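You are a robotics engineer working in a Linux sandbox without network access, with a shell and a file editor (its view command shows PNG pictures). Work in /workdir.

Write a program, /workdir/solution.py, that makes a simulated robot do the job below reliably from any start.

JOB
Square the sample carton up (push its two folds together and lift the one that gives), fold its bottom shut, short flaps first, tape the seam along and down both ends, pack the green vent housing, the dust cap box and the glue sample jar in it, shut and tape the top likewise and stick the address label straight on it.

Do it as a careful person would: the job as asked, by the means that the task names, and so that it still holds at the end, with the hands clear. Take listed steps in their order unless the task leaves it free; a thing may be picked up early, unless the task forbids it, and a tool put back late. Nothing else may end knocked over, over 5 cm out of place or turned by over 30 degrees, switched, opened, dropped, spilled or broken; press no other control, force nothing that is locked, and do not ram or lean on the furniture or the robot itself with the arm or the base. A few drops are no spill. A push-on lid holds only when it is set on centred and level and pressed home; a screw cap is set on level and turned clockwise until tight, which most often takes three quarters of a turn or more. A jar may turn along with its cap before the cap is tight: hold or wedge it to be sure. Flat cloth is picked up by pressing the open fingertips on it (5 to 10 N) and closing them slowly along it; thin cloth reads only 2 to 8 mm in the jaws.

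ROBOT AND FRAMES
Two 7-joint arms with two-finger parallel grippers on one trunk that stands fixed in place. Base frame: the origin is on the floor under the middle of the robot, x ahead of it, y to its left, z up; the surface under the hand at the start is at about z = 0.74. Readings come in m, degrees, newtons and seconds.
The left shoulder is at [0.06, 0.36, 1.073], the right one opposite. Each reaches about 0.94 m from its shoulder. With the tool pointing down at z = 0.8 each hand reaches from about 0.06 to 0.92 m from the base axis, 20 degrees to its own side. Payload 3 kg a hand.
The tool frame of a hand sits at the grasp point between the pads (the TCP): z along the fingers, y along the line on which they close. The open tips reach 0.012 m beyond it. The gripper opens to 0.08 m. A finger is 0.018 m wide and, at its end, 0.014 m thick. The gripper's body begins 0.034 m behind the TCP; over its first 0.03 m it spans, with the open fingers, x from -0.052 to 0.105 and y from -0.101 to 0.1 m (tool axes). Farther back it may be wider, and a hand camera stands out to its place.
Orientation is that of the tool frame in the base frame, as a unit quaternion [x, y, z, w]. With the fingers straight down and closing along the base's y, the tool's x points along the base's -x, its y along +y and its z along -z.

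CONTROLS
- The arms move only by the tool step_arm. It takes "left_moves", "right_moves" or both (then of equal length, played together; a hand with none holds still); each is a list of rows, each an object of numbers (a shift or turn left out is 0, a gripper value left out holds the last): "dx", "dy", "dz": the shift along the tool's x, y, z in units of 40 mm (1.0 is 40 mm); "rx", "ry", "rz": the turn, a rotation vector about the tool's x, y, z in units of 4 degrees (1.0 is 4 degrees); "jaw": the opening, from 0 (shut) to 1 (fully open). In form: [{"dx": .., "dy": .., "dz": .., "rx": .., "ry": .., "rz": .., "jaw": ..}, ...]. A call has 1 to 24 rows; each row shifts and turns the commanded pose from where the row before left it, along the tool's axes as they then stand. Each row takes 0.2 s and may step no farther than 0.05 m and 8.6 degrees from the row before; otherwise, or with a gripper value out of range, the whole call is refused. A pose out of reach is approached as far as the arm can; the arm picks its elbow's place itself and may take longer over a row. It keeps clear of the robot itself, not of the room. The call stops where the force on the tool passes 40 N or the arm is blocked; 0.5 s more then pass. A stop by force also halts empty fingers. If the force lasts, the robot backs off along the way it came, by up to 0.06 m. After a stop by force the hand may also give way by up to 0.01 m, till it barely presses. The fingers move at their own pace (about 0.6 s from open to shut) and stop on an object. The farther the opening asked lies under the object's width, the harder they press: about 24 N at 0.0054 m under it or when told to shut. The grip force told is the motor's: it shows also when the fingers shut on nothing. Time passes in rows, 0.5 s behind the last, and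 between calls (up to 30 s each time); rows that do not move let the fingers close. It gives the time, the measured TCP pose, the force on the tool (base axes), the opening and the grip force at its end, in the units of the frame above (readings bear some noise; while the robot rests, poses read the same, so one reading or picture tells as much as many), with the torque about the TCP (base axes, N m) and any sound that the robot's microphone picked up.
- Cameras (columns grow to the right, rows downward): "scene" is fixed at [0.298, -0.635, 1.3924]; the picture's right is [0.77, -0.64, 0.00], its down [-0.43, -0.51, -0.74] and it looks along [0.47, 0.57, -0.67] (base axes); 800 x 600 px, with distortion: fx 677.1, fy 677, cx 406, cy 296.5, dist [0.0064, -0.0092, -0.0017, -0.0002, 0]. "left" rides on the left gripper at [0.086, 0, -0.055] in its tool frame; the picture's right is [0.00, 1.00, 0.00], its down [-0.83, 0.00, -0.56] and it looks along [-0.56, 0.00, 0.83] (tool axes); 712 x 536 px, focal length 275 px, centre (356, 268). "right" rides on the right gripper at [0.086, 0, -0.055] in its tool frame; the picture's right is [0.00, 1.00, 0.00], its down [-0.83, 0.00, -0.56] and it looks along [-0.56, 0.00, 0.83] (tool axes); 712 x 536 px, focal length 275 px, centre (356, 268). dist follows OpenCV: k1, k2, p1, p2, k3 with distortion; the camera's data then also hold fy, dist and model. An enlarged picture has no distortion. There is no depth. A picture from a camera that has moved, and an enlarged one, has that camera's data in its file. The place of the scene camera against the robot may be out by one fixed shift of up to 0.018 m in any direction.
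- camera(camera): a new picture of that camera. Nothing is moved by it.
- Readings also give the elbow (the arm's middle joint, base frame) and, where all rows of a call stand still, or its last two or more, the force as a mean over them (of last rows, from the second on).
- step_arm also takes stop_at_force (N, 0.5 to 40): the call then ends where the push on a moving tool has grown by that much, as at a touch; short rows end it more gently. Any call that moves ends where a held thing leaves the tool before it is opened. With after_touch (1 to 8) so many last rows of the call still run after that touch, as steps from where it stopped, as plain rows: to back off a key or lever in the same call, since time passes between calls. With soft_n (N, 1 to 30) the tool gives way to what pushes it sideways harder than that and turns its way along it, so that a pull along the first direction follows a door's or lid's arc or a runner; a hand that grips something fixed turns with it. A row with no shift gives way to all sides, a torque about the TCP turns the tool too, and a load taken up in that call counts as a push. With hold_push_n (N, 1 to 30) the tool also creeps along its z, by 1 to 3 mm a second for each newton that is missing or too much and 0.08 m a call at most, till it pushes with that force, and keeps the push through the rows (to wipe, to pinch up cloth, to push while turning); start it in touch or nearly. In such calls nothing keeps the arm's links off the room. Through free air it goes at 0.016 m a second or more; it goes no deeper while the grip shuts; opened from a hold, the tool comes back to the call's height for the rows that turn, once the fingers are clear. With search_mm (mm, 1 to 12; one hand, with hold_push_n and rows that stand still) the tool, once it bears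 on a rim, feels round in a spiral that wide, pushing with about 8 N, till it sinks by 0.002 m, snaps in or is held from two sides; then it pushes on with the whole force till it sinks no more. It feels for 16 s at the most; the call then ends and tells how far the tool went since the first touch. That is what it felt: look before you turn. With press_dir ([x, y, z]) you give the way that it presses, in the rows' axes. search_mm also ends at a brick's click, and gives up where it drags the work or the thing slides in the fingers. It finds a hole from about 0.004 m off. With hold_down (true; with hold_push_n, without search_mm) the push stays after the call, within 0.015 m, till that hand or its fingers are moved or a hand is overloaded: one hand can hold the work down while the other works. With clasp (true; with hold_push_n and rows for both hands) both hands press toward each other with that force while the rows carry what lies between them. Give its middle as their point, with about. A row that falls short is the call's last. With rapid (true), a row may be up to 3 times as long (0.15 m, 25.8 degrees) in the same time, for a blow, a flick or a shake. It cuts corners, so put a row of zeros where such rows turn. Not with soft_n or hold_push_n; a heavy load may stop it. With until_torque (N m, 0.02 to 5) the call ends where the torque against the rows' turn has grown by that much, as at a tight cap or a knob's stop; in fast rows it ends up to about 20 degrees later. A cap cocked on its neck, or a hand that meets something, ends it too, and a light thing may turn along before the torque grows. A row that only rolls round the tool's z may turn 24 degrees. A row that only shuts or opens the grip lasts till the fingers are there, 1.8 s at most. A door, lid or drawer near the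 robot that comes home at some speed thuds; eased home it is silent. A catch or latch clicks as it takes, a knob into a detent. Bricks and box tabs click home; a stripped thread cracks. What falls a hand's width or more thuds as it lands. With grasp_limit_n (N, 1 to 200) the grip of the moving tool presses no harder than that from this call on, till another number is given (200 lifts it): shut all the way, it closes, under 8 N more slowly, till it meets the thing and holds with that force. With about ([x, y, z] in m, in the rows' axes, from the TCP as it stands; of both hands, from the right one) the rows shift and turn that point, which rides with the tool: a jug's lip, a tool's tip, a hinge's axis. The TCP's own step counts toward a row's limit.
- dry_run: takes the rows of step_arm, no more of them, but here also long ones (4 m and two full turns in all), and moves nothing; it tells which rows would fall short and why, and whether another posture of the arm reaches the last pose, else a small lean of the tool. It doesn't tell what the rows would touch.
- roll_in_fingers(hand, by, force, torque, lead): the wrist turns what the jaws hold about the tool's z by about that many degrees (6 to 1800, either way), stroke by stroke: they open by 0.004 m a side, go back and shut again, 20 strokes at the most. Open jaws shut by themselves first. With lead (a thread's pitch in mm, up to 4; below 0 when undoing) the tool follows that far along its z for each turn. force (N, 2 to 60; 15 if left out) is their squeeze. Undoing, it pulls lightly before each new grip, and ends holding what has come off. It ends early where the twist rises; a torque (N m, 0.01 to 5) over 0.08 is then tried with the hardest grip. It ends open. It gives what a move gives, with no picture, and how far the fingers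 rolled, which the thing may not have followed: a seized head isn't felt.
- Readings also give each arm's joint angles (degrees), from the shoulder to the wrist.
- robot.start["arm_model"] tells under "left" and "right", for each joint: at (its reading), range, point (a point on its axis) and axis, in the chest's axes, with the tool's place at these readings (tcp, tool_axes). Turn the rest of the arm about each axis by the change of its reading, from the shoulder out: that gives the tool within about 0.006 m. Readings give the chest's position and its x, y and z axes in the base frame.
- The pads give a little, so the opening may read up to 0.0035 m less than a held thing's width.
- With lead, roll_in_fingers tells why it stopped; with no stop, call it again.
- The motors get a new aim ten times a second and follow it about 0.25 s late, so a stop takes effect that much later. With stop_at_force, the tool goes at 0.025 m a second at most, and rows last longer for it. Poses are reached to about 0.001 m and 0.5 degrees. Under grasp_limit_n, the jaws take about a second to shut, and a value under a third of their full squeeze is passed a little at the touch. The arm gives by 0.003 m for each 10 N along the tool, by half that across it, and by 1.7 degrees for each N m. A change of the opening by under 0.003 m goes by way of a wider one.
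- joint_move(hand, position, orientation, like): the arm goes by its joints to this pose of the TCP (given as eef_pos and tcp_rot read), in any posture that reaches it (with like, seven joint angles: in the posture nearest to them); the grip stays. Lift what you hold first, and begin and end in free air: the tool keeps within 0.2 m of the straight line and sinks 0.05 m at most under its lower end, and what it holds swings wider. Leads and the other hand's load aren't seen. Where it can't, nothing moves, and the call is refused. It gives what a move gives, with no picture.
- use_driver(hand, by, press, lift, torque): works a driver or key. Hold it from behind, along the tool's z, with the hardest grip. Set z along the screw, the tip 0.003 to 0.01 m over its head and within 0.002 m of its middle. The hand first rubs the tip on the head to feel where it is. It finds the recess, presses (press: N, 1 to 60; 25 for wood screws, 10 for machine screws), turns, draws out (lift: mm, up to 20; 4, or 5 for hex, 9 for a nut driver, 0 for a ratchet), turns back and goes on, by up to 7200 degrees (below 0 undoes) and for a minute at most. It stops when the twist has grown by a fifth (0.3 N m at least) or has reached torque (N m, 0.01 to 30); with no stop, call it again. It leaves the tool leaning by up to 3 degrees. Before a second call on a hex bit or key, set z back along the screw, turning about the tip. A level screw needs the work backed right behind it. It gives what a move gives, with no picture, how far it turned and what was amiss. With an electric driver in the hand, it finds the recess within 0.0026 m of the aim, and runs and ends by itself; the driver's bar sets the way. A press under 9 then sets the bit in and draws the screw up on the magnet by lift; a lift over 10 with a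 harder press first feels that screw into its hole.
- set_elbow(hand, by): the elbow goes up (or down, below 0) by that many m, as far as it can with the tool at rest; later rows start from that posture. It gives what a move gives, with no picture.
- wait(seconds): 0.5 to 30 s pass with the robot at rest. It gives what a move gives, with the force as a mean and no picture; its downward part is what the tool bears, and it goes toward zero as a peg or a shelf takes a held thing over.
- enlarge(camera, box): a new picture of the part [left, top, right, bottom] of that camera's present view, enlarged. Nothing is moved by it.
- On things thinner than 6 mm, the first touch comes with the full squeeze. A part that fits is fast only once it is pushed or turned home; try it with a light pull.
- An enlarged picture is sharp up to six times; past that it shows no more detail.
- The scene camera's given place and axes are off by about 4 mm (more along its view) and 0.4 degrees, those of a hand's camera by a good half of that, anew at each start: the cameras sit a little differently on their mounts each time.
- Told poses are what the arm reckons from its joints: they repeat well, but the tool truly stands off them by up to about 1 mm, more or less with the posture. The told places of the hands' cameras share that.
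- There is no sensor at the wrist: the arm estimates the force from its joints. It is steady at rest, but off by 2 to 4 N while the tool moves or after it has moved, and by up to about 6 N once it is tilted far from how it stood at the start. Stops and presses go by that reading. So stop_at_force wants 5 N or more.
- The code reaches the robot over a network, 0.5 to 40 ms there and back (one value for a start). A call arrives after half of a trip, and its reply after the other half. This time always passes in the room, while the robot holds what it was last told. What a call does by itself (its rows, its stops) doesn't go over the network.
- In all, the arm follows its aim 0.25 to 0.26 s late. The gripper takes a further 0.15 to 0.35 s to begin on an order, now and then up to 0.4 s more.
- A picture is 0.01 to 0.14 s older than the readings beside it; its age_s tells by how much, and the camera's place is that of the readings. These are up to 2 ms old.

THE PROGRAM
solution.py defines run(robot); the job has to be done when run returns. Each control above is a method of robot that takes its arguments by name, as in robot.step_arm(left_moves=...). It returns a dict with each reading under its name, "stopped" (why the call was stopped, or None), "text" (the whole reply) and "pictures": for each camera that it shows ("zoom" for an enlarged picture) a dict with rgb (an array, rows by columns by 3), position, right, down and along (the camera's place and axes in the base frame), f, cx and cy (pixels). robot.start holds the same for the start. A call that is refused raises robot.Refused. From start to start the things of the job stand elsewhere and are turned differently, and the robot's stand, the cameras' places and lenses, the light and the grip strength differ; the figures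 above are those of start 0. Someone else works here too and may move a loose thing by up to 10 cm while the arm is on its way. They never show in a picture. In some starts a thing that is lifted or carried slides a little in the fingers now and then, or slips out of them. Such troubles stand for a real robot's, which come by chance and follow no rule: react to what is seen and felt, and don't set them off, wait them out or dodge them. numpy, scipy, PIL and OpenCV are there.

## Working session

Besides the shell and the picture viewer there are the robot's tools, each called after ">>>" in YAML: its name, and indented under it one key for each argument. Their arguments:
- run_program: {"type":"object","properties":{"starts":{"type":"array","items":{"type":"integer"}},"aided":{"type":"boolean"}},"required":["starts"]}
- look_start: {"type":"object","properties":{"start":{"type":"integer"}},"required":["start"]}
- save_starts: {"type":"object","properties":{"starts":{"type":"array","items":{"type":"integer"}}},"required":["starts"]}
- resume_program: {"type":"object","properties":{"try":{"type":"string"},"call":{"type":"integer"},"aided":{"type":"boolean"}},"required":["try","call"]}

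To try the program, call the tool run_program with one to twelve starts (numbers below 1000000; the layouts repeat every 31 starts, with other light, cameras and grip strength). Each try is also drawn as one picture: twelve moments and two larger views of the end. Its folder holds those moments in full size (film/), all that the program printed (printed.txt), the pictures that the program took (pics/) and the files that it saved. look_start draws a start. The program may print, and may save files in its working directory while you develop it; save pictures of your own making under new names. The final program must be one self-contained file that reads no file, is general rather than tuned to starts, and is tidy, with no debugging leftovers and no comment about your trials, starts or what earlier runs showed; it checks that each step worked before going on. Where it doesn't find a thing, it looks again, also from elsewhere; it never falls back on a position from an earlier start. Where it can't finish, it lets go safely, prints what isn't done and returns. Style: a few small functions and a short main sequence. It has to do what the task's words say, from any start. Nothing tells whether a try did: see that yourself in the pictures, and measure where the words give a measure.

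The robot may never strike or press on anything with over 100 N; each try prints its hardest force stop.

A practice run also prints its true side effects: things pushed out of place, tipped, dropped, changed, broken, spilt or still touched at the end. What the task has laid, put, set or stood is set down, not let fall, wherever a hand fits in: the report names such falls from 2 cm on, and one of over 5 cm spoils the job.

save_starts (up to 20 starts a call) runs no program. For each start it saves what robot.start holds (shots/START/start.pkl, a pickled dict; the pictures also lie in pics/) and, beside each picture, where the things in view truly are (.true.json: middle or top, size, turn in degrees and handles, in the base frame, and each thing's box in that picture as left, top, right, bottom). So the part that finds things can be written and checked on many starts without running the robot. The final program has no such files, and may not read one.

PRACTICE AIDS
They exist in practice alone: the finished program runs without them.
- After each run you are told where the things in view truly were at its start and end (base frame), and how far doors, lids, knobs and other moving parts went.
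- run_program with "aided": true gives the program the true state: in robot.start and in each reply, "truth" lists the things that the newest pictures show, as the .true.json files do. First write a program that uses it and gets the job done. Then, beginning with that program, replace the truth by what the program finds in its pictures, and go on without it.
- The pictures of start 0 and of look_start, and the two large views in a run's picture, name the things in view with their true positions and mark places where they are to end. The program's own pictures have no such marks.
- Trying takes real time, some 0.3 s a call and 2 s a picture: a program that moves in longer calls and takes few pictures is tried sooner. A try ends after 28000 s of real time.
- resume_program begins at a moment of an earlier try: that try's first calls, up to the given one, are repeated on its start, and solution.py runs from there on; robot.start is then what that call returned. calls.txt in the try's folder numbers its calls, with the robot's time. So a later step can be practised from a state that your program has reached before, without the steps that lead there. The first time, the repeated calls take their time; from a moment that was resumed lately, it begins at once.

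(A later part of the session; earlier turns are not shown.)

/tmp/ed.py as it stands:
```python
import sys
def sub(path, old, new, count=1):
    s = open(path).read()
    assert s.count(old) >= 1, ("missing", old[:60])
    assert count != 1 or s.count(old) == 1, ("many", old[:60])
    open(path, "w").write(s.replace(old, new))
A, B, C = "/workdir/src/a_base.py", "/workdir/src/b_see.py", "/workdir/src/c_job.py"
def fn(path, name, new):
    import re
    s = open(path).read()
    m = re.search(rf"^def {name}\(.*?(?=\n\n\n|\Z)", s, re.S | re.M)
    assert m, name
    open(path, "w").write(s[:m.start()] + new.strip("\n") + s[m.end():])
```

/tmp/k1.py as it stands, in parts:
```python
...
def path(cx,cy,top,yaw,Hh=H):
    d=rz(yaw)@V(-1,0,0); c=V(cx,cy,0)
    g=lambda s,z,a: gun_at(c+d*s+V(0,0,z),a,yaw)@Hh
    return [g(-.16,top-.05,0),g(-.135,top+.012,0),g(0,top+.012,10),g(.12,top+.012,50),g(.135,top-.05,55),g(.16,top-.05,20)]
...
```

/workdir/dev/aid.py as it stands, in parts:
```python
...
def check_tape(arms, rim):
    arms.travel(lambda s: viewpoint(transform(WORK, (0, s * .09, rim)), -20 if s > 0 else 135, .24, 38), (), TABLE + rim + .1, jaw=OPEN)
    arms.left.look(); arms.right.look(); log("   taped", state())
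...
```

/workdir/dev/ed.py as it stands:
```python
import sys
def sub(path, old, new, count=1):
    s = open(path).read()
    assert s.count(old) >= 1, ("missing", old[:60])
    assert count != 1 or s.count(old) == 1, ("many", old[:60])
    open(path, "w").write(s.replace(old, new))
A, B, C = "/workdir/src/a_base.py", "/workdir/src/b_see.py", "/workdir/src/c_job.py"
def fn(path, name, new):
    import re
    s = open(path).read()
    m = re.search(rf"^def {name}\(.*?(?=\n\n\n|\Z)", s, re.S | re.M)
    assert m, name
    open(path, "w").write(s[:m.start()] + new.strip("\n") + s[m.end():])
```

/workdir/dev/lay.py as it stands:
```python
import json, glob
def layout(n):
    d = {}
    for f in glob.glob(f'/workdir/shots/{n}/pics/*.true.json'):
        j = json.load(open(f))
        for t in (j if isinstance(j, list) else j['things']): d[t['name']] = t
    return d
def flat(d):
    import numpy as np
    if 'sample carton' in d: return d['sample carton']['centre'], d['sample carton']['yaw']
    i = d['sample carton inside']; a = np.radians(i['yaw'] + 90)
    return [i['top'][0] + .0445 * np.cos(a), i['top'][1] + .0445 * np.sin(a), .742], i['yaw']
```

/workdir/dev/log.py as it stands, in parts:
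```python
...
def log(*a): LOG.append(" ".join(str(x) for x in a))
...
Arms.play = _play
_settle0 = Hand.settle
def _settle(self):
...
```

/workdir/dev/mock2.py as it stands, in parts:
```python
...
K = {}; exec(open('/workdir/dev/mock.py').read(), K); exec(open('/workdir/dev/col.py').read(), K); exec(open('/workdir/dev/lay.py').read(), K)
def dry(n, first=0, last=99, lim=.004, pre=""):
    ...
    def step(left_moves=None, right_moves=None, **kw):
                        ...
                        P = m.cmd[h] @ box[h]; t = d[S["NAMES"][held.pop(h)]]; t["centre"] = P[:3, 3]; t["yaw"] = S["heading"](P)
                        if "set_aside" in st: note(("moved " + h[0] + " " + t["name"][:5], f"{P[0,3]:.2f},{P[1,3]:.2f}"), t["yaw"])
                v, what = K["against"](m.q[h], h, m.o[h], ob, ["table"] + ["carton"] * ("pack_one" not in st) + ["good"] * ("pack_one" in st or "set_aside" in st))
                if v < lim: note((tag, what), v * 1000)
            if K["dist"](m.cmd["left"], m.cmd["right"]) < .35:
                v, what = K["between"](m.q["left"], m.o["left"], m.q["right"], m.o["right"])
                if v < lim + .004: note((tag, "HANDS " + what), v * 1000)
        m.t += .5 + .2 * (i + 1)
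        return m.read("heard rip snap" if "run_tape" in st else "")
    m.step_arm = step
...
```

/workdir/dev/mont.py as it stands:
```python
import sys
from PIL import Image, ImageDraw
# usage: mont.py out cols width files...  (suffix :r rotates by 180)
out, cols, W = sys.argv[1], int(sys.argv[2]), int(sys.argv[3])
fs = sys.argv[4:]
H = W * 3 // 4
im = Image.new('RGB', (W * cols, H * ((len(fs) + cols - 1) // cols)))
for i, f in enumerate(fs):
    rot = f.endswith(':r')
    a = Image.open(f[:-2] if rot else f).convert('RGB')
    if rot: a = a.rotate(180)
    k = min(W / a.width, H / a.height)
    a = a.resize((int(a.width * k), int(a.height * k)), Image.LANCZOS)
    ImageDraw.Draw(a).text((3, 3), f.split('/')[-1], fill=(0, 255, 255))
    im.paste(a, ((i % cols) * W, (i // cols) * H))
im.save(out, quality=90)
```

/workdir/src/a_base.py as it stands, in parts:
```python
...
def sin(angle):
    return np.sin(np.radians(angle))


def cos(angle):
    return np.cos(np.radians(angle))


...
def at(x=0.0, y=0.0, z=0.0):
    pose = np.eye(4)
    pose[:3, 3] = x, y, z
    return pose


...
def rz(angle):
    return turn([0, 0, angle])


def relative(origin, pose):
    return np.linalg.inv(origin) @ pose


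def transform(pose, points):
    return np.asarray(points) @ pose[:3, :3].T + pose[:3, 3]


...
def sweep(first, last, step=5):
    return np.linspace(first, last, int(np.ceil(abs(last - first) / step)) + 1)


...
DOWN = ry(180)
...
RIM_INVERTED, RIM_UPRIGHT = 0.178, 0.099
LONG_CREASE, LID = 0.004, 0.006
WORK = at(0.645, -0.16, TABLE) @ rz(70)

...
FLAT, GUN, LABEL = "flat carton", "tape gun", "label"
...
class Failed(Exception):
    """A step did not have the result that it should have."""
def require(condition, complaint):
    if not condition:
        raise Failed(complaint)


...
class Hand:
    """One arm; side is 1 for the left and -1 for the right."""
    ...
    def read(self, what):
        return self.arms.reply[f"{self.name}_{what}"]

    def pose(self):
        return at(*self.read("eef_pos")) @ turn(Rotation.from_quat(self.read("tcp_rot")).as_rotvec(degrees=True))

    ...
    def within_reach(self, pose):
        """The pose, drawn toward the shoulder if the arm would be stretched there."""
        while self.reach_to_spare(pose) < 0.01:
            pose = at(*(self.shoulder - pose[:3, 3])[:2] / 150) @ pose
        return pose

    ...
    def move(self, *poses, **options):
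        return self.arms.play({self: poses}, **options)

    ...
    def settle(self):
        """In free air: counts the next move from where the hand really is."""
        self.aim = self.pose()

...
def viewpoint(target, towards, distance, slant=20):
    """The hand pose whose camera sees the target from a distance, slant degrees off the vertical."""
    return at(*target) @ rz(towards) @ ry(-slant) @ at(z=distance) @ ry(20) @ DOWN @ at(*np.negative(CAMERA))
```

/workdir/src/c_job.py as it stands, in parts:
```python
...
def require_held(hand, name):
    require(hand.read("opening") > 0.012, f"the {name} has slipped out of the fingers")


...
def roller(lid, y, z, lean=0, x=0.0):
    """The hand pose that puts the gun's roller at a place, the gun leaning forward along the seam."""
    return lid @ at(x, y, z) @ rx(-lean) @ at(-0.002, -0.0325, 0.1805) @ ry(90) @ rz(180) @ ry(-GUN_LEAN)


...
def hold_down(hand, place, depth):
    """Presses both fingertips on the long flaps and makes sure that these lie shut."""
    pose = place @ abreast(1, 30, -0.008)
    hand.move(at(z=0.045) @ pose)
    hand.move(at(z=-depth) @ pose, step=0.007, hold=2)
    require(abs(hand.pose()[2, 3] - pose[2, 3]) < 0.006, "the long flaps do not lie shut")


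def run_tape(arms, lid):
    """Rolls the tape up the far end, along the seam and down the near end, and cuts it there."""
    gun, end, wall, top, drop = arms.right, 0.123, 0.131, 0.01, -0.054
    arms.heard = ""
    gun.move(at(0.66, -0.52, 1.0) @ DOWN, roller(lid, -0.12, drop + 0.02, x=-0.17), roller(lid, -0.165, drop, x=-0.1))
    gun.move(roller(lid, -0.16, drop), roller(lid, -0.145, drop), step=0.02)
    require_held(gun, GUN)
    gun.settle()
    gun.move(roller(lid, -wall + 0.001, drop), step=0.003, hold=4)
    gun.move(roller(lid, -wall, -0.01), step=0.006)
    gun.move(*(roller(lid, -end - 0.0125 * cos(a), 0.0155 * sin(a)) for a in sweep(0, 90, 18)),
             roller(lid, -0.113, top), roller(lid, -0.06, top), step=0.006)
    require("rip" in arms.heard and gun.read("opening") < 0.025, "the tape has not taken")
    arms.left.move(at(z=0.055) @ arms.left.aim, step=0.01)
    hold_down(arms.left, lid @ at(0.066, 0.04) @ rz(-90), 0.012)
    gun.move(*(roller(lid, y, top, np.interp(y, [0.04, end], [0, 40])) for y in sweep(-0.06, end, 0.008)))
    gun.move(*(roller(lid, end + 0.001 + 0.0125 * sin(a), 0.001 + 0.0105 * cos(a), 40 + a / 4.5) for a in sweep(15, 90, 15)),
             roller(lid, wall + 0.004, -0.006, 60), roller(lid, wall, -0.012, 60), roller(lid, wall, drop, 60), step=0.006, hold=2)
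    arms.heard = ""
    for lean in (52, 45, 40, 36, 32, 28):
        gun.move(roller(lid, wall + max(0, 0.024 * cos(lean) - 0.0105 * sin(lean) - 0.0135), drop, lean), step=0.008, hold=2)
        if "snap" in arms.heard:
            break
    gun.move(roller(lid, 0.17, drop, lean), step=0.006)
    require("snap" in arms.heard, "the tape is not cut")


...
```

```bash
cd /workdir; mkdir -p bak && cp -r src bak/055; ./lg 170 290 | grep -v "travel" | sed -E 's/ w[0-9]+ b[-0-9?,]+ t/ t/; s/c\[([0-9]+,-[0-9]+),[0-9]+ ([0-9]+) 90\]/\1,\2/' | cut -c1-130; python3 dev/mont.py v/m.jpg 3 500 $(ls runs/055*/pics/*.png | tail -7 | sed -n '1,2p;5,7p') $(ls runs/055*/film/11*)
```

```text
#174 403s pick_up L[797,133,782] e0,0,-1 F0,0,1 | 617,-238,159 t-1,?,-52,-51
#175 405s grip L[797,133,781] e0,0,-1 F0,1,0 o46.0 | 617,-238,159 t-1,?,-52,-51
#178 416s pack_one L[623,-205,801] e1,0,0 F0,2,0 o46.0 | 617,-238,159 t-1,-1,-52,?
#179 418s pack_one L[624,-205,786] e1,0,0 F-2,4,0 o46.0 | 617,-238,159 t-1,-1,-52,?
#180 419s grip L[624,-205,787] e1,0,1 F-2,3,0 o66.0 | 617,-238,159 t-1,-1,-52,?
#181 420s pack_one L[622,-205,825] e0,0,0 F0,2,0 o66.0 | 617,-238,159 t-1,-1,-52,?
#182 422s pack_one L[628,-207,980] e0,0,0 F-1,2,0 o66.0 | 617,-238,159 t-1,-1,-52,-51
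#183 424s check_packed L[672,-127,995] e0,0,1 F0,2,0 | 617,-238,159 t-1,-1,-52,-51
   in [('vent housing', '-10,76,22', 0), ('dust cap box', '26,-7,22', 0), ('glue jar', '-50,5,26', 0)]
   carton off -1,1,0 -0.4
#189 435s bring_to_work L[522,-116,900] e0,-1,0 F-1,0,0 o60.0 R[766,-206,900] e0,0,0 F0,1,-1 o60.0 | 617,-238,159 t-1,-1,-52,-51
#190 437s bring_to_work L[523,-116,900] e1,-1,0 F-1,0,3 o3.2 R[766,-206,900] e0,0,0 F-1,1,0 o3.2 | 616,-235,158 t-8,-7,-52,-51
#191 441s bring_to_work L[522,-115,900] e0,0,0 F1,1,2 o3.2 R[766,-204,900] e-1,0,0 F-3,0,-1 o3.2 | 617,-234,159 t-8,-8,-52,-51
#192 443s bring_to_work L[522,-115,900] e0,0,0 F-1,1,2 o40.3 R[766,-204,900] e-1,0,0 F-1,1,-1 o40.3 | 617,-234,159 t-1,-1,-52,-51
#193 444s bring_to_work L[522,-116,950] e0,-1,0 F0,1,1 o40.3 R[766,-204,951] e-1,0,1 F1,1,0 o40.3 | 617,-234,159 t-1,-1,-52,-51
== fold the top (call 193)
#195 448s fold_short_flaps L[478,-99,896] e0,0,0 F-3,1,-1 o0.0 R[813,-220,896] e1,1,0 F0,2,0 o0.0 | 617,-234,159 t-1,-1,-52,-51
#196 449s fold_short_flaps L[477,-99,896] e-1,0,0 F-4,3,1 o78.9 R[813,-220,897] e1,1,1 F1,1,0 | 617,-234,159 t6,7,-52,-51
#198 456s fold_short_flaps L[510,-111,827] e4,-1,4 F8,-3,4 R[783,-208,824] e-1,2,2 F-6,1,3 | 617,-235,159 t148,139,-52,?
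#200 468s fold_short_flaps L[510,-112,866] e0,0,0 F1,1,2 R[779,-209,866] e0,0,-1 F-1,1,1 | 617,-234,159 t90,84,-52,-51
#201 470s fold_short_flaps L[506,-109,951] e0,0,0 F-2,2,1 R[784,-210,950] e0,0,-1 F0,1,0 | 617,-234,159 t90,84,-52,-51
   flaps 617,-234,159 t90,84,-52,-51
#206 481s fold_long_flaps L[676,-78,848] e3,3,5 F1,9,8 o78.7 R[617,-240,846] e1,-2,3 F0,-4,7 | 616,-236,159 t90,89,81,78
#208 489s fold_long_flaps L[687,-45,947] e1,0,0 F0,2,0 R[603,-275,946] e0,-1,-1 F1,0,0 | 616,-236,159 t90,87,44,41
== tape the top (call 208)
#211 495s hold_down L[584,-138,905] e-1,0,1 F0,2,1 | 616,-236,159 t90,87,44,44
#212 498s hold_down L[584,-140,859] e-1,-1,12 F-5,4,22 o77.5 | 616,-236,159 t90,90,90,90
#215 503s take_gun R[717,-688,771] e-1,1,0 F0,0,0 o55.0 | 616,-236,159 t90,90,90,90
#216 505s grip R[717,-687,772] e0,1,1 F1,0,3 o22.1 | 616,-236,159 t90,90,90,90
#217 506s take_gun R[717,-688,871] e0,0,0 F-1,2,-4 o22.1 | 616,-236,159 t90,90,90,90
#218 512s run_tape R[798,-324,973] e2,0,1 F2,3,-4 o21.9 | 616,-236,159 t90,90,90,90
#219 514s run_tape R[813,-222,972] e2,0,1 F3,2,-3 o21.9 | 616,-236,159 t90,90,90,90
#220 516s run_tape R[798,-218,972] e1,-1,1 F6,1,-4 o22.1 | 616,-236,159 t90,90,90,90
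#221 518s run_tape R[799,-218,1015] e1,0,0 F5,1,-4 o22.1 | 616,-236,159 t90,90,90,90
   ! 222 run_tape heard: rip, rip
#222 522s run_tape R[731,-193,1038] e0,1,3 F4,2,4 o22.1 | 616,-236,159 t90,90,90,90
#223 525s run_tape L[585,-138,903] e0,0,0 F0,-1,1 | 616,-236,159 t90,90,90,90
#224 528s hold_down L[630,-84,905] e0,1,0 F-1,3,0 | 616,-236,159 t90,90,90,90
#225 530s hold_down L[630,-85,859] e0,0,12 F-7,7,25 | 616,-236,159 t90,90,90,90
   ! 226 run_tape heard: rip, rip, rip, rip
#226 536s run_tape R[442,-88,1015] e-1,1,1 F3,2,-3 o21.9 | 616,-236,159 t90,90,90,90
#228 543s run_tape R[388,-67,910] e-2,2,1 F0,4,-3 o22.1 | 617,-236,159 t90,90,90,90
#229 545s run_tape R[405,-74,928] e-2,2,1 F-1,5,-4 o22.1 | 617,-236,159 t90,90,90,90
#230 546s run_tape R[421,-80,943] e-2,1,1 F1,3,-4 o22.1 | 617,-236,159 t90,90,90,90
   ! 231 run_tape heard: snap
#231 548s run_tape R[434,-84,951] e-2,1,1 F0,4,-4 o22.1 | 617,-236,159 t90,90,90,90
#232 550s run_tape R[397,-71,951] e-2,2,1 F1,2,-3 o22.1 | 617,-236,159 t90,90,90,90
#233 553s tape_seam L[630,36,997] e0,1,0 F0,2,-1 | 617,-236,159 t90,90,90,90
#234 556s tape_seam R[519,-305,1067] e-1,3,1 F3,3,-3 o21.9 | 617,-236,159 t90,90,90,90
#235 561s put_gun_back R[716,-687,843] e-1,2,2 F-1,1,-4 o21.9 | 617,-236,159 t90,90,90,90
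#236 563s put_gun_back R[716,-687,784] e-2,1,1 F-1,1,-5 o22.1 | 617,-236,159 t90,90,90,90
#237 564s put_gun_back R[716,-688,772] e-1,1,2 F0,1,-1 o22.1 | 617,-236,159 t90,90,90,90
#238 566s grip R[716,-688,772] e-1,1,1 F-1,2,1 o55.0 | 617,-236,159 t90,90,90,90
#239 567s put_gun_back R[716,-688,872] e-2,1,1 F-1,1,0 o55.0 | 617,-236,159 t90,90,90,90
   taped 617,-236,159 t90,90,90,90
== stick the label on (call 242)
   carton off 0,0,0 -0.4
#250 584s peel_label L[810,11,823] e0,1,0 F-3,1,0 o40.3 | 617,-236,159 t90,90,90,90
#251 586s peel_label L[816,10,833] e1,0,0 F-2,1,2 o0.5 | 617,-236,159 t90,90,90,90
#252 590s peel_label L[864,10,930] e0,0,0 F-1,2,0 o0.5 | 617,-236,159 t90,90,90,90
#255 597s stick_label L[626,-112,874] e0,0,1 F-2,-1,-1 o0.5 | 616,-235,159 t90,90,90,90
#257 602s stick_label R[695,-159,874] e-1,-1,0 F2,0,-1 o0.0 | 616,-236,159 t90,90,90,90
#258 604s stick_label R[696,-159,862] e0,-1,6 F-4,0,12 o0.0 | 616,-235,159 t90,90,90,90
#259 606s grip L[626,-112,875] e0,0,1 F1,2,-2 o20.5 | 616,-235,159 t90,90,90,90
#260 610s stick_label L[578,-94,884] e0,0,0 F-1,1,-1 o20.5 | 616,-235,159 t90,90,90,90
#261 611s stick_label L[581,12,984] e1,0,1 F0,3,-2 o20.5 | 616,-235,159 t90,90,90,90
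#263 618s stick_label R[654,-148,861] e0,0,6 F-3,1,14 o0.0 | 616,-235,159 t90,90,90,90
#264 622s stick_label R[618,-134,861] e0,0,5 F-3,0,14 o0.0 | 616,-235,159 t90,90,90,90
#265 626s stick_label R[632,-100,862] e0,0,6 F-3,0,14 o0.0 | 616,-235,159 t90,90,90,90
#266 629s stick_label R[667,-114,861] e0,-1,6 F-3,0,14 o0.0 | 616,-235,159 t90,90,90,90
#267 633s stick_label R[704,-127,862] e1,0,6 F-3,-1,13 o0.0 | 616,-235,159 t90,90,90,90
#268 634s stick_label R[703,-128,886] e0,-1,0 F2,0,0 o0.0 | 616,-235,159 t90,90,90,90
   label 1,1,0 -0.5541918344124497 [0.844, 0.846]
```

View /workdir/v/m.jpg

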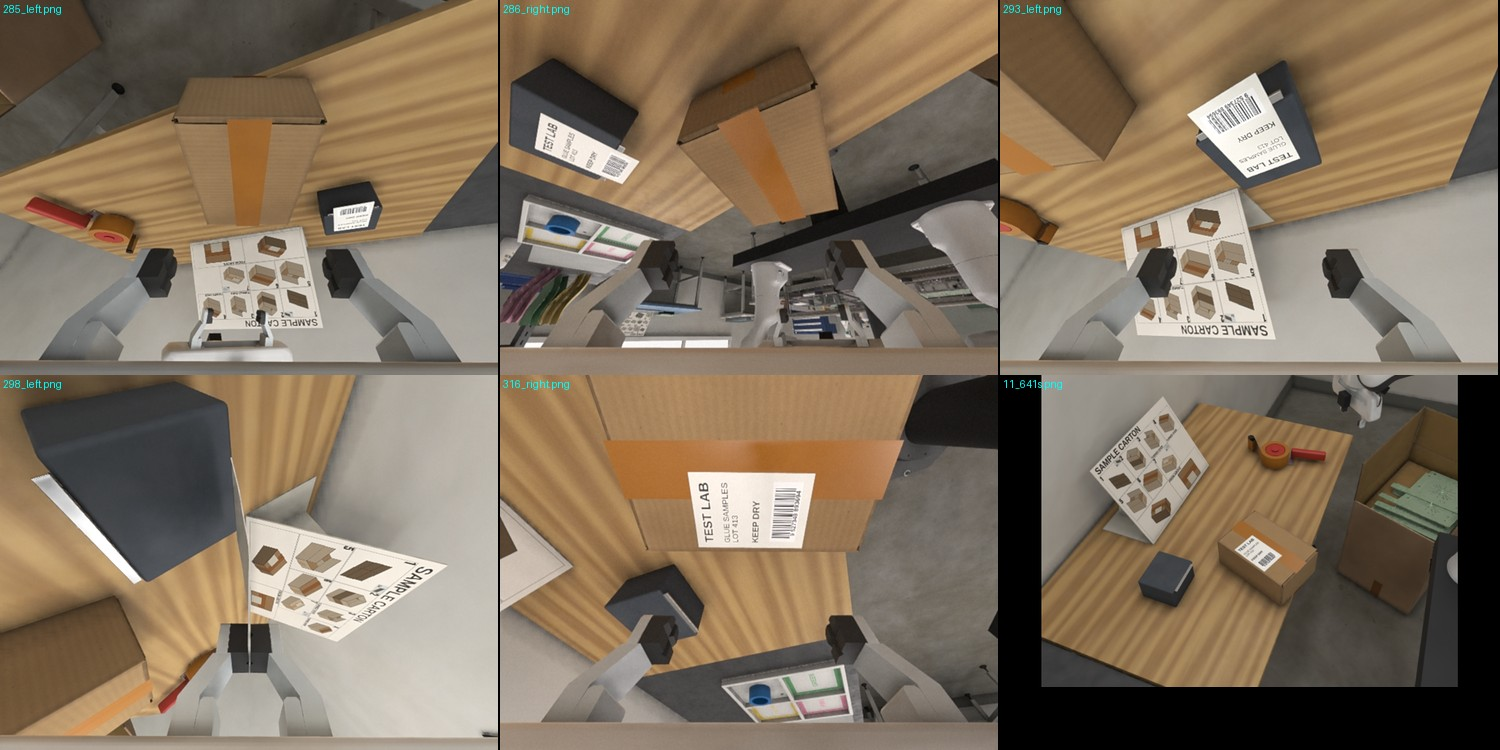

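```bash
cd /workdir
cat > /tmp/e.py <<'E'
exec(open('/workdir/dev/ed.py').read())
fn(C, "run_tape", '''
def felt(hand, lid):
    """Where the roller really is, as y and z on the lid."""
    return relative(lid, hand.pose() @ np.linalg.inv(roller(at(), 0, 0)))[1:3, 3]


def roll_out(hand, *poses):
    """Moves the roller along; tells whether tape was heard coming off the roll."""
    hand.arms.heard = ""
    hand.move(*poses, step=0.006, hold=2)
    return "rip" in hand.arms.heard


def tape_far_end(hand, lid):
    hand.move(at(0.66, -0.52, 1.0) @ DOWN, roller(lid, -0.12, 0.02 - TAIL, x=-0.17), roller(lid, -0.165, -TAIL, x=-0.1))
    hand.move(roller(lid, -0.16, -TAIL), step=0.02)
    for press in (0.0085, 0.012):
        hand.move(roller(lid, -0.146, -TAIL), step=0.01)
        require_held(hand, GUN)
        hand.settle()
        hand.move(roller(lid, -0.129, -TAIL), step=0.003, hold=2)
        y = felt(hand, lid)[0]
        hand.move(roller(lid, y + press, -TAIL), step=0.002, hold=4)
        if roll_out(hand, roller(lid, y + press, -0.009)):
            return
        hand.move(roller(lid, -0.146, -0.009), step=0.006)
    raise Failed("the tape does not take")


def tape_top(arms, lid):
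    hand = arms.right
    over_edge = (roller(lid, -0.123 - 0.0125 * cos(a), 0.0155 * sin(a)) for a in sweep(0, 90, 18))
    roll_out(hand, *over_edge, roller(lid, -0.114, 0.009))
    z = felt(hand, lid)[1]
    require(roll_out(hand, roller(lid, -0.112, z - 0.0035), roller(lid, -0.06, z - 0.0035))
            and abs(felt(hand, lid)[0] + 0.06) < 0.008 and hand.read("opening") < 0.025, "the roller has not got onto the top")
    arms.left.move(at(z=0.055) @ arms.left.aim, step=0.01)
    hold_down(arms.left, lid @ at(0.066, 0.04) @ rz(-90), 0.012)
    along = ((y, np.interp(y, [0.04, 0.12], [0, 40])) for y in sweep(-0.06, 0.118, 0.006))
    require(roll_out(hand, *(roller(lid, y, z - 0.0035 - lean / 30000, lean) for y, lean in along)), "no tape comes off the roll")


def tape_near_end(hand, lid):
    over_edge = (roller(lid, 0.124 + 0.016 * sin(a), 0.012 * cos(a), 40 + a / 4.5) for a in sweep(0, 90, 15))
    roll_out(hand, *over_edge, roller(lid, 0.14, -0.012, 60))
    hand.settle()
    hand.move(roller(lid, 0.13, -0.012, 60), step=0.003, hold=2)
    y = felt(hand, lid)[0] - 0.005
    laid = roll_out(hand, roller(lid, y, -0.012, 60), roller(lid, y, -TAIL, 60))
    for lean in (52, 45, 40, 36, 32, 28):
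        hand.move(roller(lid, y + max(0, 0.024 * cos(lean) - 0.0105 * sin(lean) - 0.0135), -TAIL, lean), step=0.008, hold=2)
        if "snap" in hand.arms.heard:
            break
    hand.move(roller(lid, 0.17, -TAIL, lean), step=0.006)
    require(laid and "snap" in hand.arms.heard, "the tape is not laid and cut at the near end")
''')
sub(C, "    run_tape(arms, lid)\n", "    tape_far_end(arms.right, lid)\n    tape_top(arms, lid)\n    tape_near_end(arms.right, lid)\n")
sub(A, "LONG_CREASE, LID = 0.004, 0.006", "LONG_CREASE, LID = 0.004, 0.006\nTAIL = 0.058")
sub('/workdir/dev/aid.py', "viewpoint(transform(WORK, (0, s * .09, rim)), -20 if s > 0 else 135, .24, 38)", "arms.hands[s < 0].within_reach(viewpoint(transform(WORK, (0, s * .12, rim)), -20 if s > 0 else 125, .2, 48))")
sub('/workdir/dev/log.py', "_settle0 = Hand.settle", '''_felt0 = felt
def felt(hand, lid):
    v = _felt0(hand, lid); log("   felt", (v * 1000).round(1), "M", hand.read("moment"), "grip", hand.read("gripper_force")); return v
_settle0 = Hand.settle''')
sub('/workdir/dev/mock2.py', '"run_tape" in st', '"tape_seam" in st')
E
python3 /tmp/e.py; ./rs 055 8 8
```

```text
runs/055_start43 call 208
```

>>> resume_program:
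  try: "055_start43"
  call: 208
  aided: true

```text
start 43: the program ran to its end; ended at 591 s after 42 calls; force stops 0; side effects: none; picture: runs/056_start43/film.png
truly, at the start (base frame, m): sample carton middle [0.73, -0.24, 0.742], turned -90.0 degrees; green vent housing middle [0.618, 0.028, 0.755], turned 47.0 degrees; sample carton inside top [0.685, -0.24, 0.823], turned -90.0 degrees; dust cap box middle [0.704, -0.077, 0.758], turned 6.0 degrees; glue sample jar middle [0.797, 0.133, 0.762], turned 37.0 degrees; address label middle [0.86, 0.01, 0.815], turned -90.0 degrees; sample carton back bottom flap middle [0.639, -0.4, 0.751], turned to 0.0 degrees (shut 90.0, open 0.0); sample carton front bottom flap middle [0.639, -0.24, 0.742], turned to 0.0 degrees (shut 90.0, open 0.0); sample carton left bottom flap middle [0.643, -0.2, 0.748], turned to 0.0 degrees (shut 90.0, open 0.0); sample carton back wall middle [0.73, -0.4, 0.751], turned to 178.0 degrees (shut 90.0, open 0.0); sample carton left wall middle [0.73, -0.2, 0.748], turned to 2.0 degrees (shut 90.0, open 0.0); sample carton back top flap middle [0.821, -0.4, 0.751], turned to 0.0 degrees (shut 90.0, open 0.0); sample carton front top flap middle [0.821, -0.24, 0.742], turned to 0.0 degrees (shut 90.0, open 0.0); sample carton left top flap middle [0.817, -0.2, 0.748], turned to 0.0 degrees (shut 90.0, open 0.0)
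truly, at the end (base frame, m): sample carton middle [0.617, -0.236, 0.792], turned 159.0 degrees; address label middle [0.86, 0.01, 0.815], turned -90.0 degrees; red tape gun middle [0.754, -0.664, 0.769], turned 10.0 degrees; sample carton front top flap middle [0.631, -0.198, 0.843], turned to 90.2 degrees (shut 90.0, open 0.0)
truly, parts that move: sample carton back bottom flap turns from 90 (shut) to 0 (open) degrees: 0 at the start, 0 to 90.1 on the way, 90 at the end; sample carton front bottom flap turns from 90 (shut) to 0 (open) degrees: 0 at the start, 0 to 90.2 on the way, 90 at the end; sample carton left bottom flap turns from 90 (shut) to 0 (open) degrees: 0 at the start, 0 to 89.9 on the way, 89.8 at the end; sample carton back wall turns from 90 (shut) to 0 (open) degrees: 178 at the start, 90.3 to 178 on the way, 90.3 at the end; sample carton left wall turns from 90 (shut) to 0 (open) degrees: 2 at the start, 2 to 89.7 on the way, 89.7 at the end; sample carton back top flap turns from 90 (shut) to 0 (open) degrees: 0 at the start, -50.8 to 90.3 on the way, 90.3 at the end; sample carton front top flap turns from 90 (shut) to 0 (open) degrees: 0 at the start, -51.7 to 90.3 on the way, 90.2 at the end; sample carton left top flap turns from 90 (shut) to 0 (open) degrees: 0 at the start, -7.8 to 149.3 on the way, 90.1 at the end
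```

```bash
cd /workdir && ./lg 219 240 | sed -E 's/ \| .*//' | cut -c1-130; python3 dev/mont.py v/m.jpg 2 700 $(ls runs/056*/pics/*.png | tail -2)
```

```text
#219 512s tape_far_end R[825,-227,966] e0,1,-1 F3,2,-3 o21.9
#220 513s tape_far_end R[812,-222,966] e0,1,-1 F3,2,-3 o21.9
   ! 221 tape_far_end heard: rip
#221 515s tape_far_end R[797,-218,969] e1,-1,1 F7,1,-4 o22.1
   felt [-134.2  -57.5] M [-0.31, -0.65, 0.21] grip 25.5
#222 517s tape_far_end R[794,-217,969] e1,-1,1 F8,0,-5 o22.3
   ! 223 roll_out heard: snap, rip, rip
#223 520s roll_out R[794,-217,1017] e1,-1,0 F6,2,-4 o22.3
   ! 224 roll_out heard: rip
#224 522s roll_out R[783,-212,1038] e1,0,4 F3,2,3 o22.1
   felt [-113.8   12.7] M [-0.2, 0.08, 0.23] grip 25.3
   ! 225 roll_out heard: rip, rip
#225 525s roll_out R[732,-193,1038] e1,1,3 F4,1,4 o22.1
   felt [-59.6  12.3] M [-0.21, 0.08, 0.35] grip 25.1
#226 527s tape_top L[585,-138,902] e0,0,0 F-1,0,0
#227 530s hold_down L[629,-84,904] e-1,1,0 F-1,1,-1
#228 533s hold_down L[629,-85,859] e0,0,12 F-9,7,24
   ! 229 roll_out heard: rip, rip, rip
   ! 230 roll_out heard: rip, rip
   ! 231 roll_out heard: rip
#231 546s roll_out R[451,-90,1016] e1,1,2 F3,2,4 o22.1
#232 551s roll_out R[382,-65,952] e1,1,1 F1,2,-3 o21.9
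   ! 233 tape_near_end heard: rip
#233 553s tape_near_end R[388,-69,950] e-2,1,-1 F-2,4,-3 o22.1
   felt [134.4 -15.6] M [0.0, 0.87, 0.03] grip 25.1
   ! 234 roll_out heard: rip
#234 556s roll_out R[389,-70,904] e-2,0,-1 F0,5,-2 o22.3
#235 558s tape_near_end R[406,-76,923] e-2,-1,-1 F0,4,-4 o22.3
#236 559s tape_near_end R[424,-82,937] e-1,0,-1 F0,4,-3 o22.3
   ! 237 tape_near_end heard: snap
#237 560s tape_near_end R[436,-86,947] e-2,0,1 F-2,5,-2 o22.3
#238 562s tape_near_end R[399,-73,946] e0,0,0 F2,2,-4 o22.3
#239 565s tape_seam L[630,35,997] e0,0,-1 F0,2,-2
#240 568s tape_seam R[519,-309,1065] e0,-1,-1 F2,2,-4 o21.9
```

View /workdir/v/m.jpg

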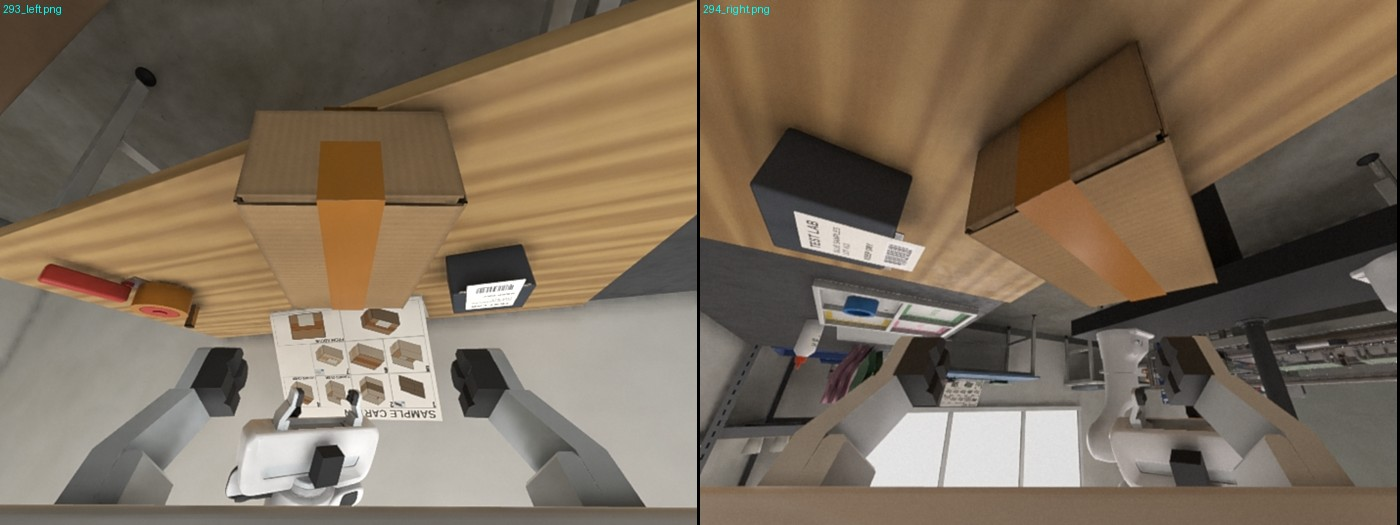

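```bash
cd /workdir
cat > /tmp/lab.py <<'E'
import sys; sys.path.insert(0,'/workdir/dev')
from mock2 import K, np
S={}; exec(open('/workdir/src/a_base.py').read()+open('/workdir/src/c_job.py').read(), S); at,rz,W,V=S['at'],S['rz'],S['WORK'],K['V']
seen=set()
for n in range(31):
    l=K['layout'](n)['address label']; key=(tuple(l['centre']),l['yaw'])
    if key in seen: continue
    seen.add(key); L0=at(*l['centre'][:2],.74)@rz(l['yaw']+90); L=L0@at(z=.075)
    ob=dict(table=(at(.54,0,.74),V(0,-1,-.04),V(.7,1,0)), feeder=(L0,V(-.033,-.06,0),V(.085,.06,.075)), carton=(W,V(-.083,-.123,0),V(.083,.123,.105)))
    out=[]
    for skew in (-20,0,15,30,45):
        g=S['by_tab'](L,0,35,skew); a=at(*L[:3,:3]@(-.006,0,-.01))@g; b=at(*L[:3,:3]@(-.028,0,.006))@a
        q,_,_=K['track']([at(.6,.2,1.0)@rz(-30)@S['DOWN'], at(z=.16)@b],'left',np.array([5,3,3,123,0,54,8.]),False)
        cl,mg,w=9,99,0
        for p in (b,a,g,S['by_tab'](L,0,50,skew),S['by_tab'](L,.12,50,skew)):
            q,ww,m=K['track']([p],'left',q,False); mg=min(mg,m); w=max(w,ww); c=K['against'](q,'left',.04,ob,['feeder'])
            if c[0]<cl: cl,what=c
        out.append(f"{skew}:{cl*1000:.0f}{what.split('-')[1][0]}/m{mg:.0f}"+(f"!{w*1000:.0f}" if w>.003 else ""))
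    print(n,'%.2f %.2f %.0f'%(*l['centre'][:2],l['yaw']+90),*out)
E
OMP_NUM_THREADS=1 python3 /tmp/lab.py
```

```text
0 0.89 0.16 12 -20:170t/m0!1063 0:118t/m0!1134 15:79t/m0!1207 30:85t/m0!713 45:-2t/m0!578
1 0.89 0.07 -12 -20:188t/m0!1197 0:56f/m0!1164 15:97t/m0!800 30:20t/m0!594 45:0t/m0!539
2 0.89 -0.01 33 -20:151t/m0!1124 0:169t/m0!1200 15:79f/m0!1189 30:136t/m0!1000 45:129t/m0!928
3 0.92 0.06 -6 -20:180t/m0!1192 0:51f/m0!1160 15:111t/m0!1180 30:96t/m0!847 45:1t/m0!555
4 0.86 0.06 0 -20:181t/m0!1159 0:56f/m0!1177 15:129t/m0!1060 30:111t/m0!1206 45:-1t/m0!647
5 0.87 0.18 -11 -20:179t/m0!1105 0:80t/m0!657 15:84t/m0!688 30:9t/m0!452 45:-8t/m0!469
7 0.91 0.11 -31 -20:44f/m0!1273 0:77t/m0!736 15:21t/m0!532 30:2t/m0!614 45:-7t/m-0!629
8 0.77 0.18 -11 -20:204t/m0!1080 0:86t/m0!1100 15:111t/m0!683 30:-2t/m0!425 45:-13t/m0!449
9 0.82 0.04 10 -20:178t/m0!1126 0:41t/m0!889 15:141t/m0!1125 30:138t/m0!901 45:116t/m0!1038
10 0.86 0.11 0 -20:184t/m0!1125 0:56f/m0!1184 15:114t/m0!1194 30:103t/m0!775 45:-3t/m0!542
11 0.86 -0.04 0 -20:176t/m0!1222 0:149t/m0!1115 15:153t/m0!982 30:145t/m0!970 45:116t/m0!1256
12 0.86 0.01 0 -20:179t/m0!1191 0:46f/m0!1217 15:139t/m0!1098 30:131t/m0!1040 45:103t/m0!1096
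14 0.86 0.20 24 -20:163t/m0!995 0:132t/m0!1070 15:80t/m0!1153 30:36t/m0!1183 45:86t/m0!702
15 0.89 -0.01 -27 -20:52f/m0!1101 0:130t/m0!1028 15:108t/m0!886 30:20t/m0!673 45:5t/m0!663
16 0.88 -0.04 9 -20:168t/m0!1202 0:43t/m0!1016 15:148t/m0!954 30:143t/m0!1112 45:124t/m0!1095
17 0.89 0.08 -20 -20:195t/m0!1213 0:88t/m0!821 15:95t/m0!780 30:14t/m0!558 45:-8t/m0!581
20 0.79 0.05 -1 -20:189t/m0!1148 0:146t/m0!1117 15:147t/m0!920 30:141t/m0!1006 45:117t/m0!1188
21 0.88 0.08 2 -20:178t/m0!1147 0:56f/m0!1166 15:121t/m0!1103 30:98t/m0!1068 45:3t/m0!618
22 0.88 0.12 0 -20:181t/m0!1121 0:119t/m0!1196 15:85t/m0!791 30:92t/m0!770 45:-3t/m0!515
23 0.89 0.09 -8 -20:186t/m0!1169 0:56f/m0!1264 15:94t/m0!771 30:21t/m0!598 45:-2t/m0!512
26 0.85 0.07 -25 -20:44f/m0!1164 0:123t/m0!1084 15:29t/m0!628 30:14t/m0!582 45:4t/m0!580
27 0.87 0.12 -5 -20:187t/m0!1137 0:56f/m0!1128 15:94t/m0!753 30:97t/m0!789 45:-3t/m0!507
28 0.89 0.18 1 -20:175t/m0!1074 0:81t/m0!802 15:79t/m0!657 30:15t/m0!528 45:-7t/m0!444
30 0.89 0.10 11 -20:172t/m0!1107 0:166t/m0!1181 15:87t/m0!1227 30:77t/m0!1021 45:98t/m0!808
```

```bash
cd /workdir && python3 - <<'E'
s=open('/tmp/lab.py').read()
s=s.replace("seen=set()","""seen=set()
def go(q,ps,h='left'):
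    cur=K['frames'](q,h)[-1]; P=[]
    for p in ps:
        sh,r=S['difference'](cur,p); k=int(max(np.linalg.norm(sh)/.045,np.linalg.norm(r)/8)+1); P+=[S['blend'](cur,p,(i+1)/k) for i in range(k)]; cur=p
    return K['track'](P,h,q,False)""")
s=s.replace("K['track']([at(.6,.2,1.0)@rz(-30)@S['DOWN'], at(z=.16)@b],'left',np.array([5,3,3,123,0,54,8.]),False)","go(np.array([5,3,3,123,0,54,8.]),[at(.6,.2,1.0)@rz(-30)@S['DOWN'], at(z=.16)@b])").replace("K['track']([p],'left',q,False)","go(q,[p])")
open('/workdir/dev/lab.py','w').write(s)
E
OMP_NUM_THREADS=1 python3 dev/lab.py; Q="s/xx//" D=runs/055_start43 ./lg 246 255 | cut -c1-110
```

```text
0 0.89 0.16 12 -20:170t/m0!1063 0:117t/m0!1135 15:79t/m0!1207 30:85t/m0!713 45:86t/m0!771
1 0.89 0.07 -12 -20:188t/m0!1197 0:56f/m0!1246 15:97t/m0!800 30:20t/m0!594 45:0t/m0!539
2 0.89 -0.01 33 -20:151t/m0!1124 0:169t/m0!1200 15:3c/m-6!975 30:80f/m0!993 45:130t/m0!849
3 0.92 0.06 -6 -20:180t/m0!1192 0:51f/m0!1214 15:101t/m0!1210 30:96t/m0!847 45:1t/m0!555
4 0.86 0.06 0 -20:182t/m0!1159 0:56f/m0!1184 15:129t/m0!1090 30:111t/m0!1175 45:-1t/m0!646
5 0.87 0.18 -11 -20:179t/m0!1105 0:80t/m0!657 15:84t/m0!688 30:9t/m0!452 45:-8t/m0!469
7 0.91 0.11 -31 -20:44f/m0!1274 0:78t/m0!736 15:21t/m0!532 30:2t/m0!614 45:-7t/m-0!629
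8 0.77 0.18 -11 -20:205t/m0!1080 0:86t/m0!1111 15:111t/m0!683 30:-2t/m0!425 45:-13t/m0!449
9 0.82 0.04 10 -20:178t/m0!1126 0:41t/m0!873 15:141t/m0!1111 30:138t/m0!1021 45:116t/m0!1088
10 0.86 0.11 0 -20:184t/m0!1125 0:56f/m0!1216 15:114t/m0!1200 30:103t/m0!775 45:-3t/m0!542
11 0.86 -0.04 0 -20:176t/m0!1222 0:163t/m0!946 15:153t/m0!1027 30:145t/m0!993 45:67t/m0!1170
12 0.86 0.01 0 -20:179t/m0!1191 0:47f/m0!1178 15:139t/m0!1103 30:131t/m0!1124 45:103t/m0!1105
14 0.86 0.20 24 -20:163t/m0!995 0:132t/m0!1070 15:80t/m0!1149 30:37t/m0!1186 45:86t/m0!702
15 0.89 -0.01 -27 -20:52f/m0!1100 0:128t/m0!1080 15:108t/m0!886 30:20t/m0!673 45:5t/m0!663
16 0.88 -0.04 9 -20:168t/m0!1202 0:160t/m0!998 15:148t/m0!1028 30:143t/m0!859 45:200t/m0!1168
17 0.89 0.08 -20 -20:195t/m0!1213 0:88t/m0!820 15:95t/m0!780 30:14t/m0!558 45:-8t/m0!581
20 0.79 0.05 -1 -20:190t/m0!1147 0:147t/m0!823 15:147t/m0!992 30:141t/m0!1129 45:117t/m0!1141
21 0.88 0.08 2 -20:178t/m0!1147 0:56f/m0!1169 15:121t/m0!1048 30:98t/m0!1113 45:3t/m0!618
22 0.88 0.12 0 -20:181t/m0!1121 0:116t/m0!1196 15:85t/m0!791 30:92t/m0!770 45:-3t/m0!515
23 0.89 0.09 -8 -20:186t/m0!1169 0:56f/m0!1237 15:94t/m0!771 30:21t/m0!598 45:-2t/m0!512
26 0.85 0.07 -25 -20:44f/m0!1218 0:127t/m0!1052 15:29t/m0!628 30:14t/m0!582 45:4t/m0!580
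27 0.87 0.12 -5 -20:187t/m0!1137 0:56f/m0!1248 15:94t/m0!753 30:97t/m0!789 45:-3t/m0!507
28 0.89 0.18 1 -20:175t/m0!1074 0:81t/m0!799 15:79t/m0!657 30:71t/m0!732 45:-7t/m0!444
30 0.89 0.10 11 -20:172t/m0!1107 0:166t/m0!1181 15:87t/m0!1335 30:72t/m0!1127 45:98t/m0!808
#246 576s travel R[521,-560,1059] e1,0,-1 F0,0,0 q(-27,-7,4,128,1,58,-69) | c[617,-236,792 159 90] w90 b?,90,?
#247 579s travel L[824,30,963] e0,0,1 F0,2,0 q(18,50,8,65,-4,45,-6) | c[617,-236,792 159 90] w90 b?,90,?,90 t9
#249 582s travel L[782,10,828] e0,0,0 F-1,1,-1 o40.3 q(46,66,-34,86,-23,-29,-26) | c[617,-236,792 159 90] w90 
#250 584s peel_label L[810,11,823] e0,1,0 F-3,1,0 o40.3 q(39,69,-30,77,-28,-25,-26) | c[617,-236,792 159 90] w
#251 586s peel_label L[816,10,833] e1,0,0 F-2,1,2 o0.5 q(38,68,-28,76,-30,-24,-26) | c[617,-236,792 159 90] w9
#252 590s peel_label L[864,10,930] e0,0,0 F-1,2,0 o0.5 q(3,62,29,65,-43,16,-53) | c[617,-236,792 159 90] w90 b
#254 593s travel L[652,-122,957] e0,-1,0 F-2,3,0 o0.5 q(19,39,15,100,-54,-7,-36) | c[617,-236,792 159 90] w90 
#255 597s stick_label L[626,-112,874] e0,0,1 F-2,-1,-1 o0.5 q(3,49,36,102,-52,8,-45) | c[616,-235,792 159 90] 
```

```bash
cd /workdir && cat dev/kin.py | cut -c1-200; grep -n "self.q\|s.q" dev/mock.py | head -4 | cut -c1-200
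```

```text
# offline Panda kinematics in the robot's joint readings
import numpy as np
LO = np.radians([-164, -99, -164, 6, -164, -33, -209]); HI = np.radians([164, 99, 164, 174, 164, 179, 119])
DH = [(0, 0, 0), (0, 0, -1), (0, .316, 1), (.0825, 0, 1), (-.0825, .384, -1), (0, 0, 1), (.088, 0, 1)]
MIR = np.diag([1., -1, 1, 1])
def frames(q, h):
    s = [q[0], q[1], q[2], -q[3], q[4], np.pi - q[5], q[6]]
    M = np.eye(4); M[:3, 3] = (.06, -.36, 1.073); out = []
    for (a, d, al), t in zip(DH, s):
        c, n = np.cos(t), np.sin(t); ca = 1 - abs(al)
        M = M @ np.array([[c, -n, 0, a], [n * ca, c * ca, -al, -al * d], [n * al, c * al, ca, ca * d], [0, 0, 0, 1]])
        out.append(M)
    out.append(M @ np.array([[-1., 0, 0, 0], [0, -1, 0, 0], [0, 0, 1, .207], [0, 0, 0, 1]]))
    return out if h == "right" else [MIR @ F @ MIR for F in out]
SG = np.array([1, 1, 1, -1, 1, -1, 1])
def ik(M, q, h, it=30, null=0.05):
    if h == "left": M = MIR @ M @ MIR
    q = np.array(q, float); lo = LO.copy(); lo[3] = np.radians(20)
    for k in range(it):
        F = frames(q, "right"); E = F[-1]
        Z = np.array([f[:3, 2] for f in F[:7]]) * SG[:, None]; O = np.array([f[:3, 3] for f in F[:7]])
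        J = np.vstack([np.cross(Z, E[:3, 3] - O).T, Z.T * .3])
        e = np.r_[M[:3, 3] - E[:3, 3], .3 * Rot.from_matrix(M[:3, :3] @ E[:3, :3].T).as_rotvec()]
        Ji = J.T @ np.linalg.inv(J @ J.T + 2e-4 * np.eye(6))
        u = (2 * q - lo - HI) / (HI - lo)
        dq = Ji @ e
        if k < it - 3:
            n = np.linalg.svd(J)[2][-1]; dq = dq - n * np.clip(n @ (u ** 5 * 3 + .15 * u), -1, 1) * null
        dq *= min(1, .3 / (abs(dq).max() + 1e-9))
        q = np.clip(q + dq, lo, HI)
    return q, np.linalg.norm(e)
HOME = np.radians([5, 20, 3, 110, 0, 50, 0])
def track(path, h, q=HOME, show=True, names=None):
    A = frames(q, h)[-1]; worst = 0; marg = 999
    for i, B in enumerate(path):
        n = int(max(1, dist(A, B) / .04, ang(A, B) / 10)); w = 0; m = 999
        for k in range(n):
            q, e = ik(blend(A, B, (k + 1) / n), q, h, 8); w = max(w, e)
            lo = LO.copy(); lo[3] = np.radians(27); m = min(m, np.degrees(np.minimum(q - lo, HI - q).min()))
        A = B; worst = max(worst, w); marg = min(marg, m)
        if show:
            F = frames(q, h)
            print(names[i] if names else i, f"err {w*1000:.0f} marg {m:.0f}", np.degrees(q).round().astype(int), "elbow", F[3][:3, 3].round(2), "wrist", F[5][:3, 3].round(2))
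    return q, worst, marg
6:        s.q = {}; s.cmd = {}; s.truth = list(truth); s.t = 0; s.o = dict(left=.08, right=.08)
8:            s.q[h] = track(path, h, show=False)[0] if q is None else ik(path[-1], np.radians(q[h]), h)[0]; s.cmd[h] = path[-1]
12:        for h in s.q:
13:            M = frames(s.q[h], h)[-1]
```

```bash
cd /workdir && sed -i 's/np.array(\[5,3,3,123,0,54,8.\])/np.radians([5,3,3,123,0,54,8.])/' dev/lab.py && OMP_NUM_THREADS=1 python3 dev/lab.py
```

```text
0 0.89 0.16 12 -20:14t/m25 0:19t/m41 15:15t/m26 30:10t/m0!11 45:5t/m9
1 0.89 0.07 -12 -20:14t/m25 0:19t/m21!3 15:15t/m8 30:10t/m16 45:5t/m11
2 0.89 -0.01 33 -20:-40c/m-7!104 0:-41c/m-7!44 15:-31c/m-7!8 30:-14c/m19 45:5t/m8
3 0.92 0.06 -6 -20:14t/m-1!13 0:19t/m14 15:15t/m10 30:10t/m15 45:5t/m-0
4 0.86 0.06 0 -20:14t/m28 0:19t/m41 15:15t/m2 30:10t/m2 45:5t/m10
5 0.87 0.18 -11 -20:14t/m46 0:19t/m0!10 15:15t/m4 30:10t/m19 45:5t/m18
7 0.91 0.11 -31 -20:14t/m27 0:19t/m15 15:15t/m17 30:10t/m8!13 45:5t/m-7!45
8 0.77 0.18 -11 -20:14t/m35 0:19t/m6 15:2t/m0!62 30:10t/m11 45:6t/m0!32
9 0.82 0.04 10 -20:14t/m33 0:19t/m47 15:15t/m34 30:4t/m0!40 45:-1t/m0!31
10 0.86 0.11 0 -20:14t/m39 0:19t/m41 15:15t/m0!8 30:10t/m2 45:5t/m10
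11 0.86 -0.04 0 -20:-19c/m-7!26 0:6c/m17 15:15t/m26 30:10t/m5 45:5t/m8
12 0.86 0.01 0 -20:14t/m7 0:19t/m32 15:15t/m28 30:10t/m3 45:5t/m9
14 0.86 0.20 24 -20:14t/m33 0:19t/m47 15:15t/m40 30:5t/m0!36 45:-12t/m0!61
15 0.89 -0.01 -27 -20:14t/m2 0:19t/m11 15:15t/m0 30:10t/m-7!17 45:5t/m6!40
16 0.88 -0.04 9 -20:-36c/m10!56 0:-15c/m-7!17 15:6c/m12 30:10t/m9 45:5t/m8
17 0.89 0.08 -20 -20:14t/m32 0:19t/m5 15:15t/m16 30:10t/m14 45:5t/m-0
20 0.79 0.05 -1 -20:14t/m50 0:19t/m41 15:15t/m13 30:-2t/m0!53 45:5t/m7
21 0.88 0.08 2 -20:14t/m18 0:19t/m35 15:15t/m4 30:10t/m4 45:5t/m8
22 0.88 0.12 0 -20:14t/m31 0:19t/m38 15:15t/m1 30:10t/m7 45:5t/m8
23 0.89 0.09 -8 -20:14t/m27 0:19t/m28 15:15t/m5 30:10t/m18 45:5t/m9
26 0.85 0.07 -25 -20:14t/m35 0:19t/m1 15:15t/m16 30:10t/m17 45:5t/m21
27 0.87 0.12 -5 -20:14t/m40 0:19t/m30 15:15t/m0 30:10t/m10 45:5t/m9
28 0.89 0.18 1 -20:14t/m36 0:19t/m35 15:15t/m1 30:10t/m9 45:5t/m9
30 0.89 0.10 11 -20:14t/m7 0:19t/m35 15:15t/m31 30:10t/m0 45:5t/m6
```

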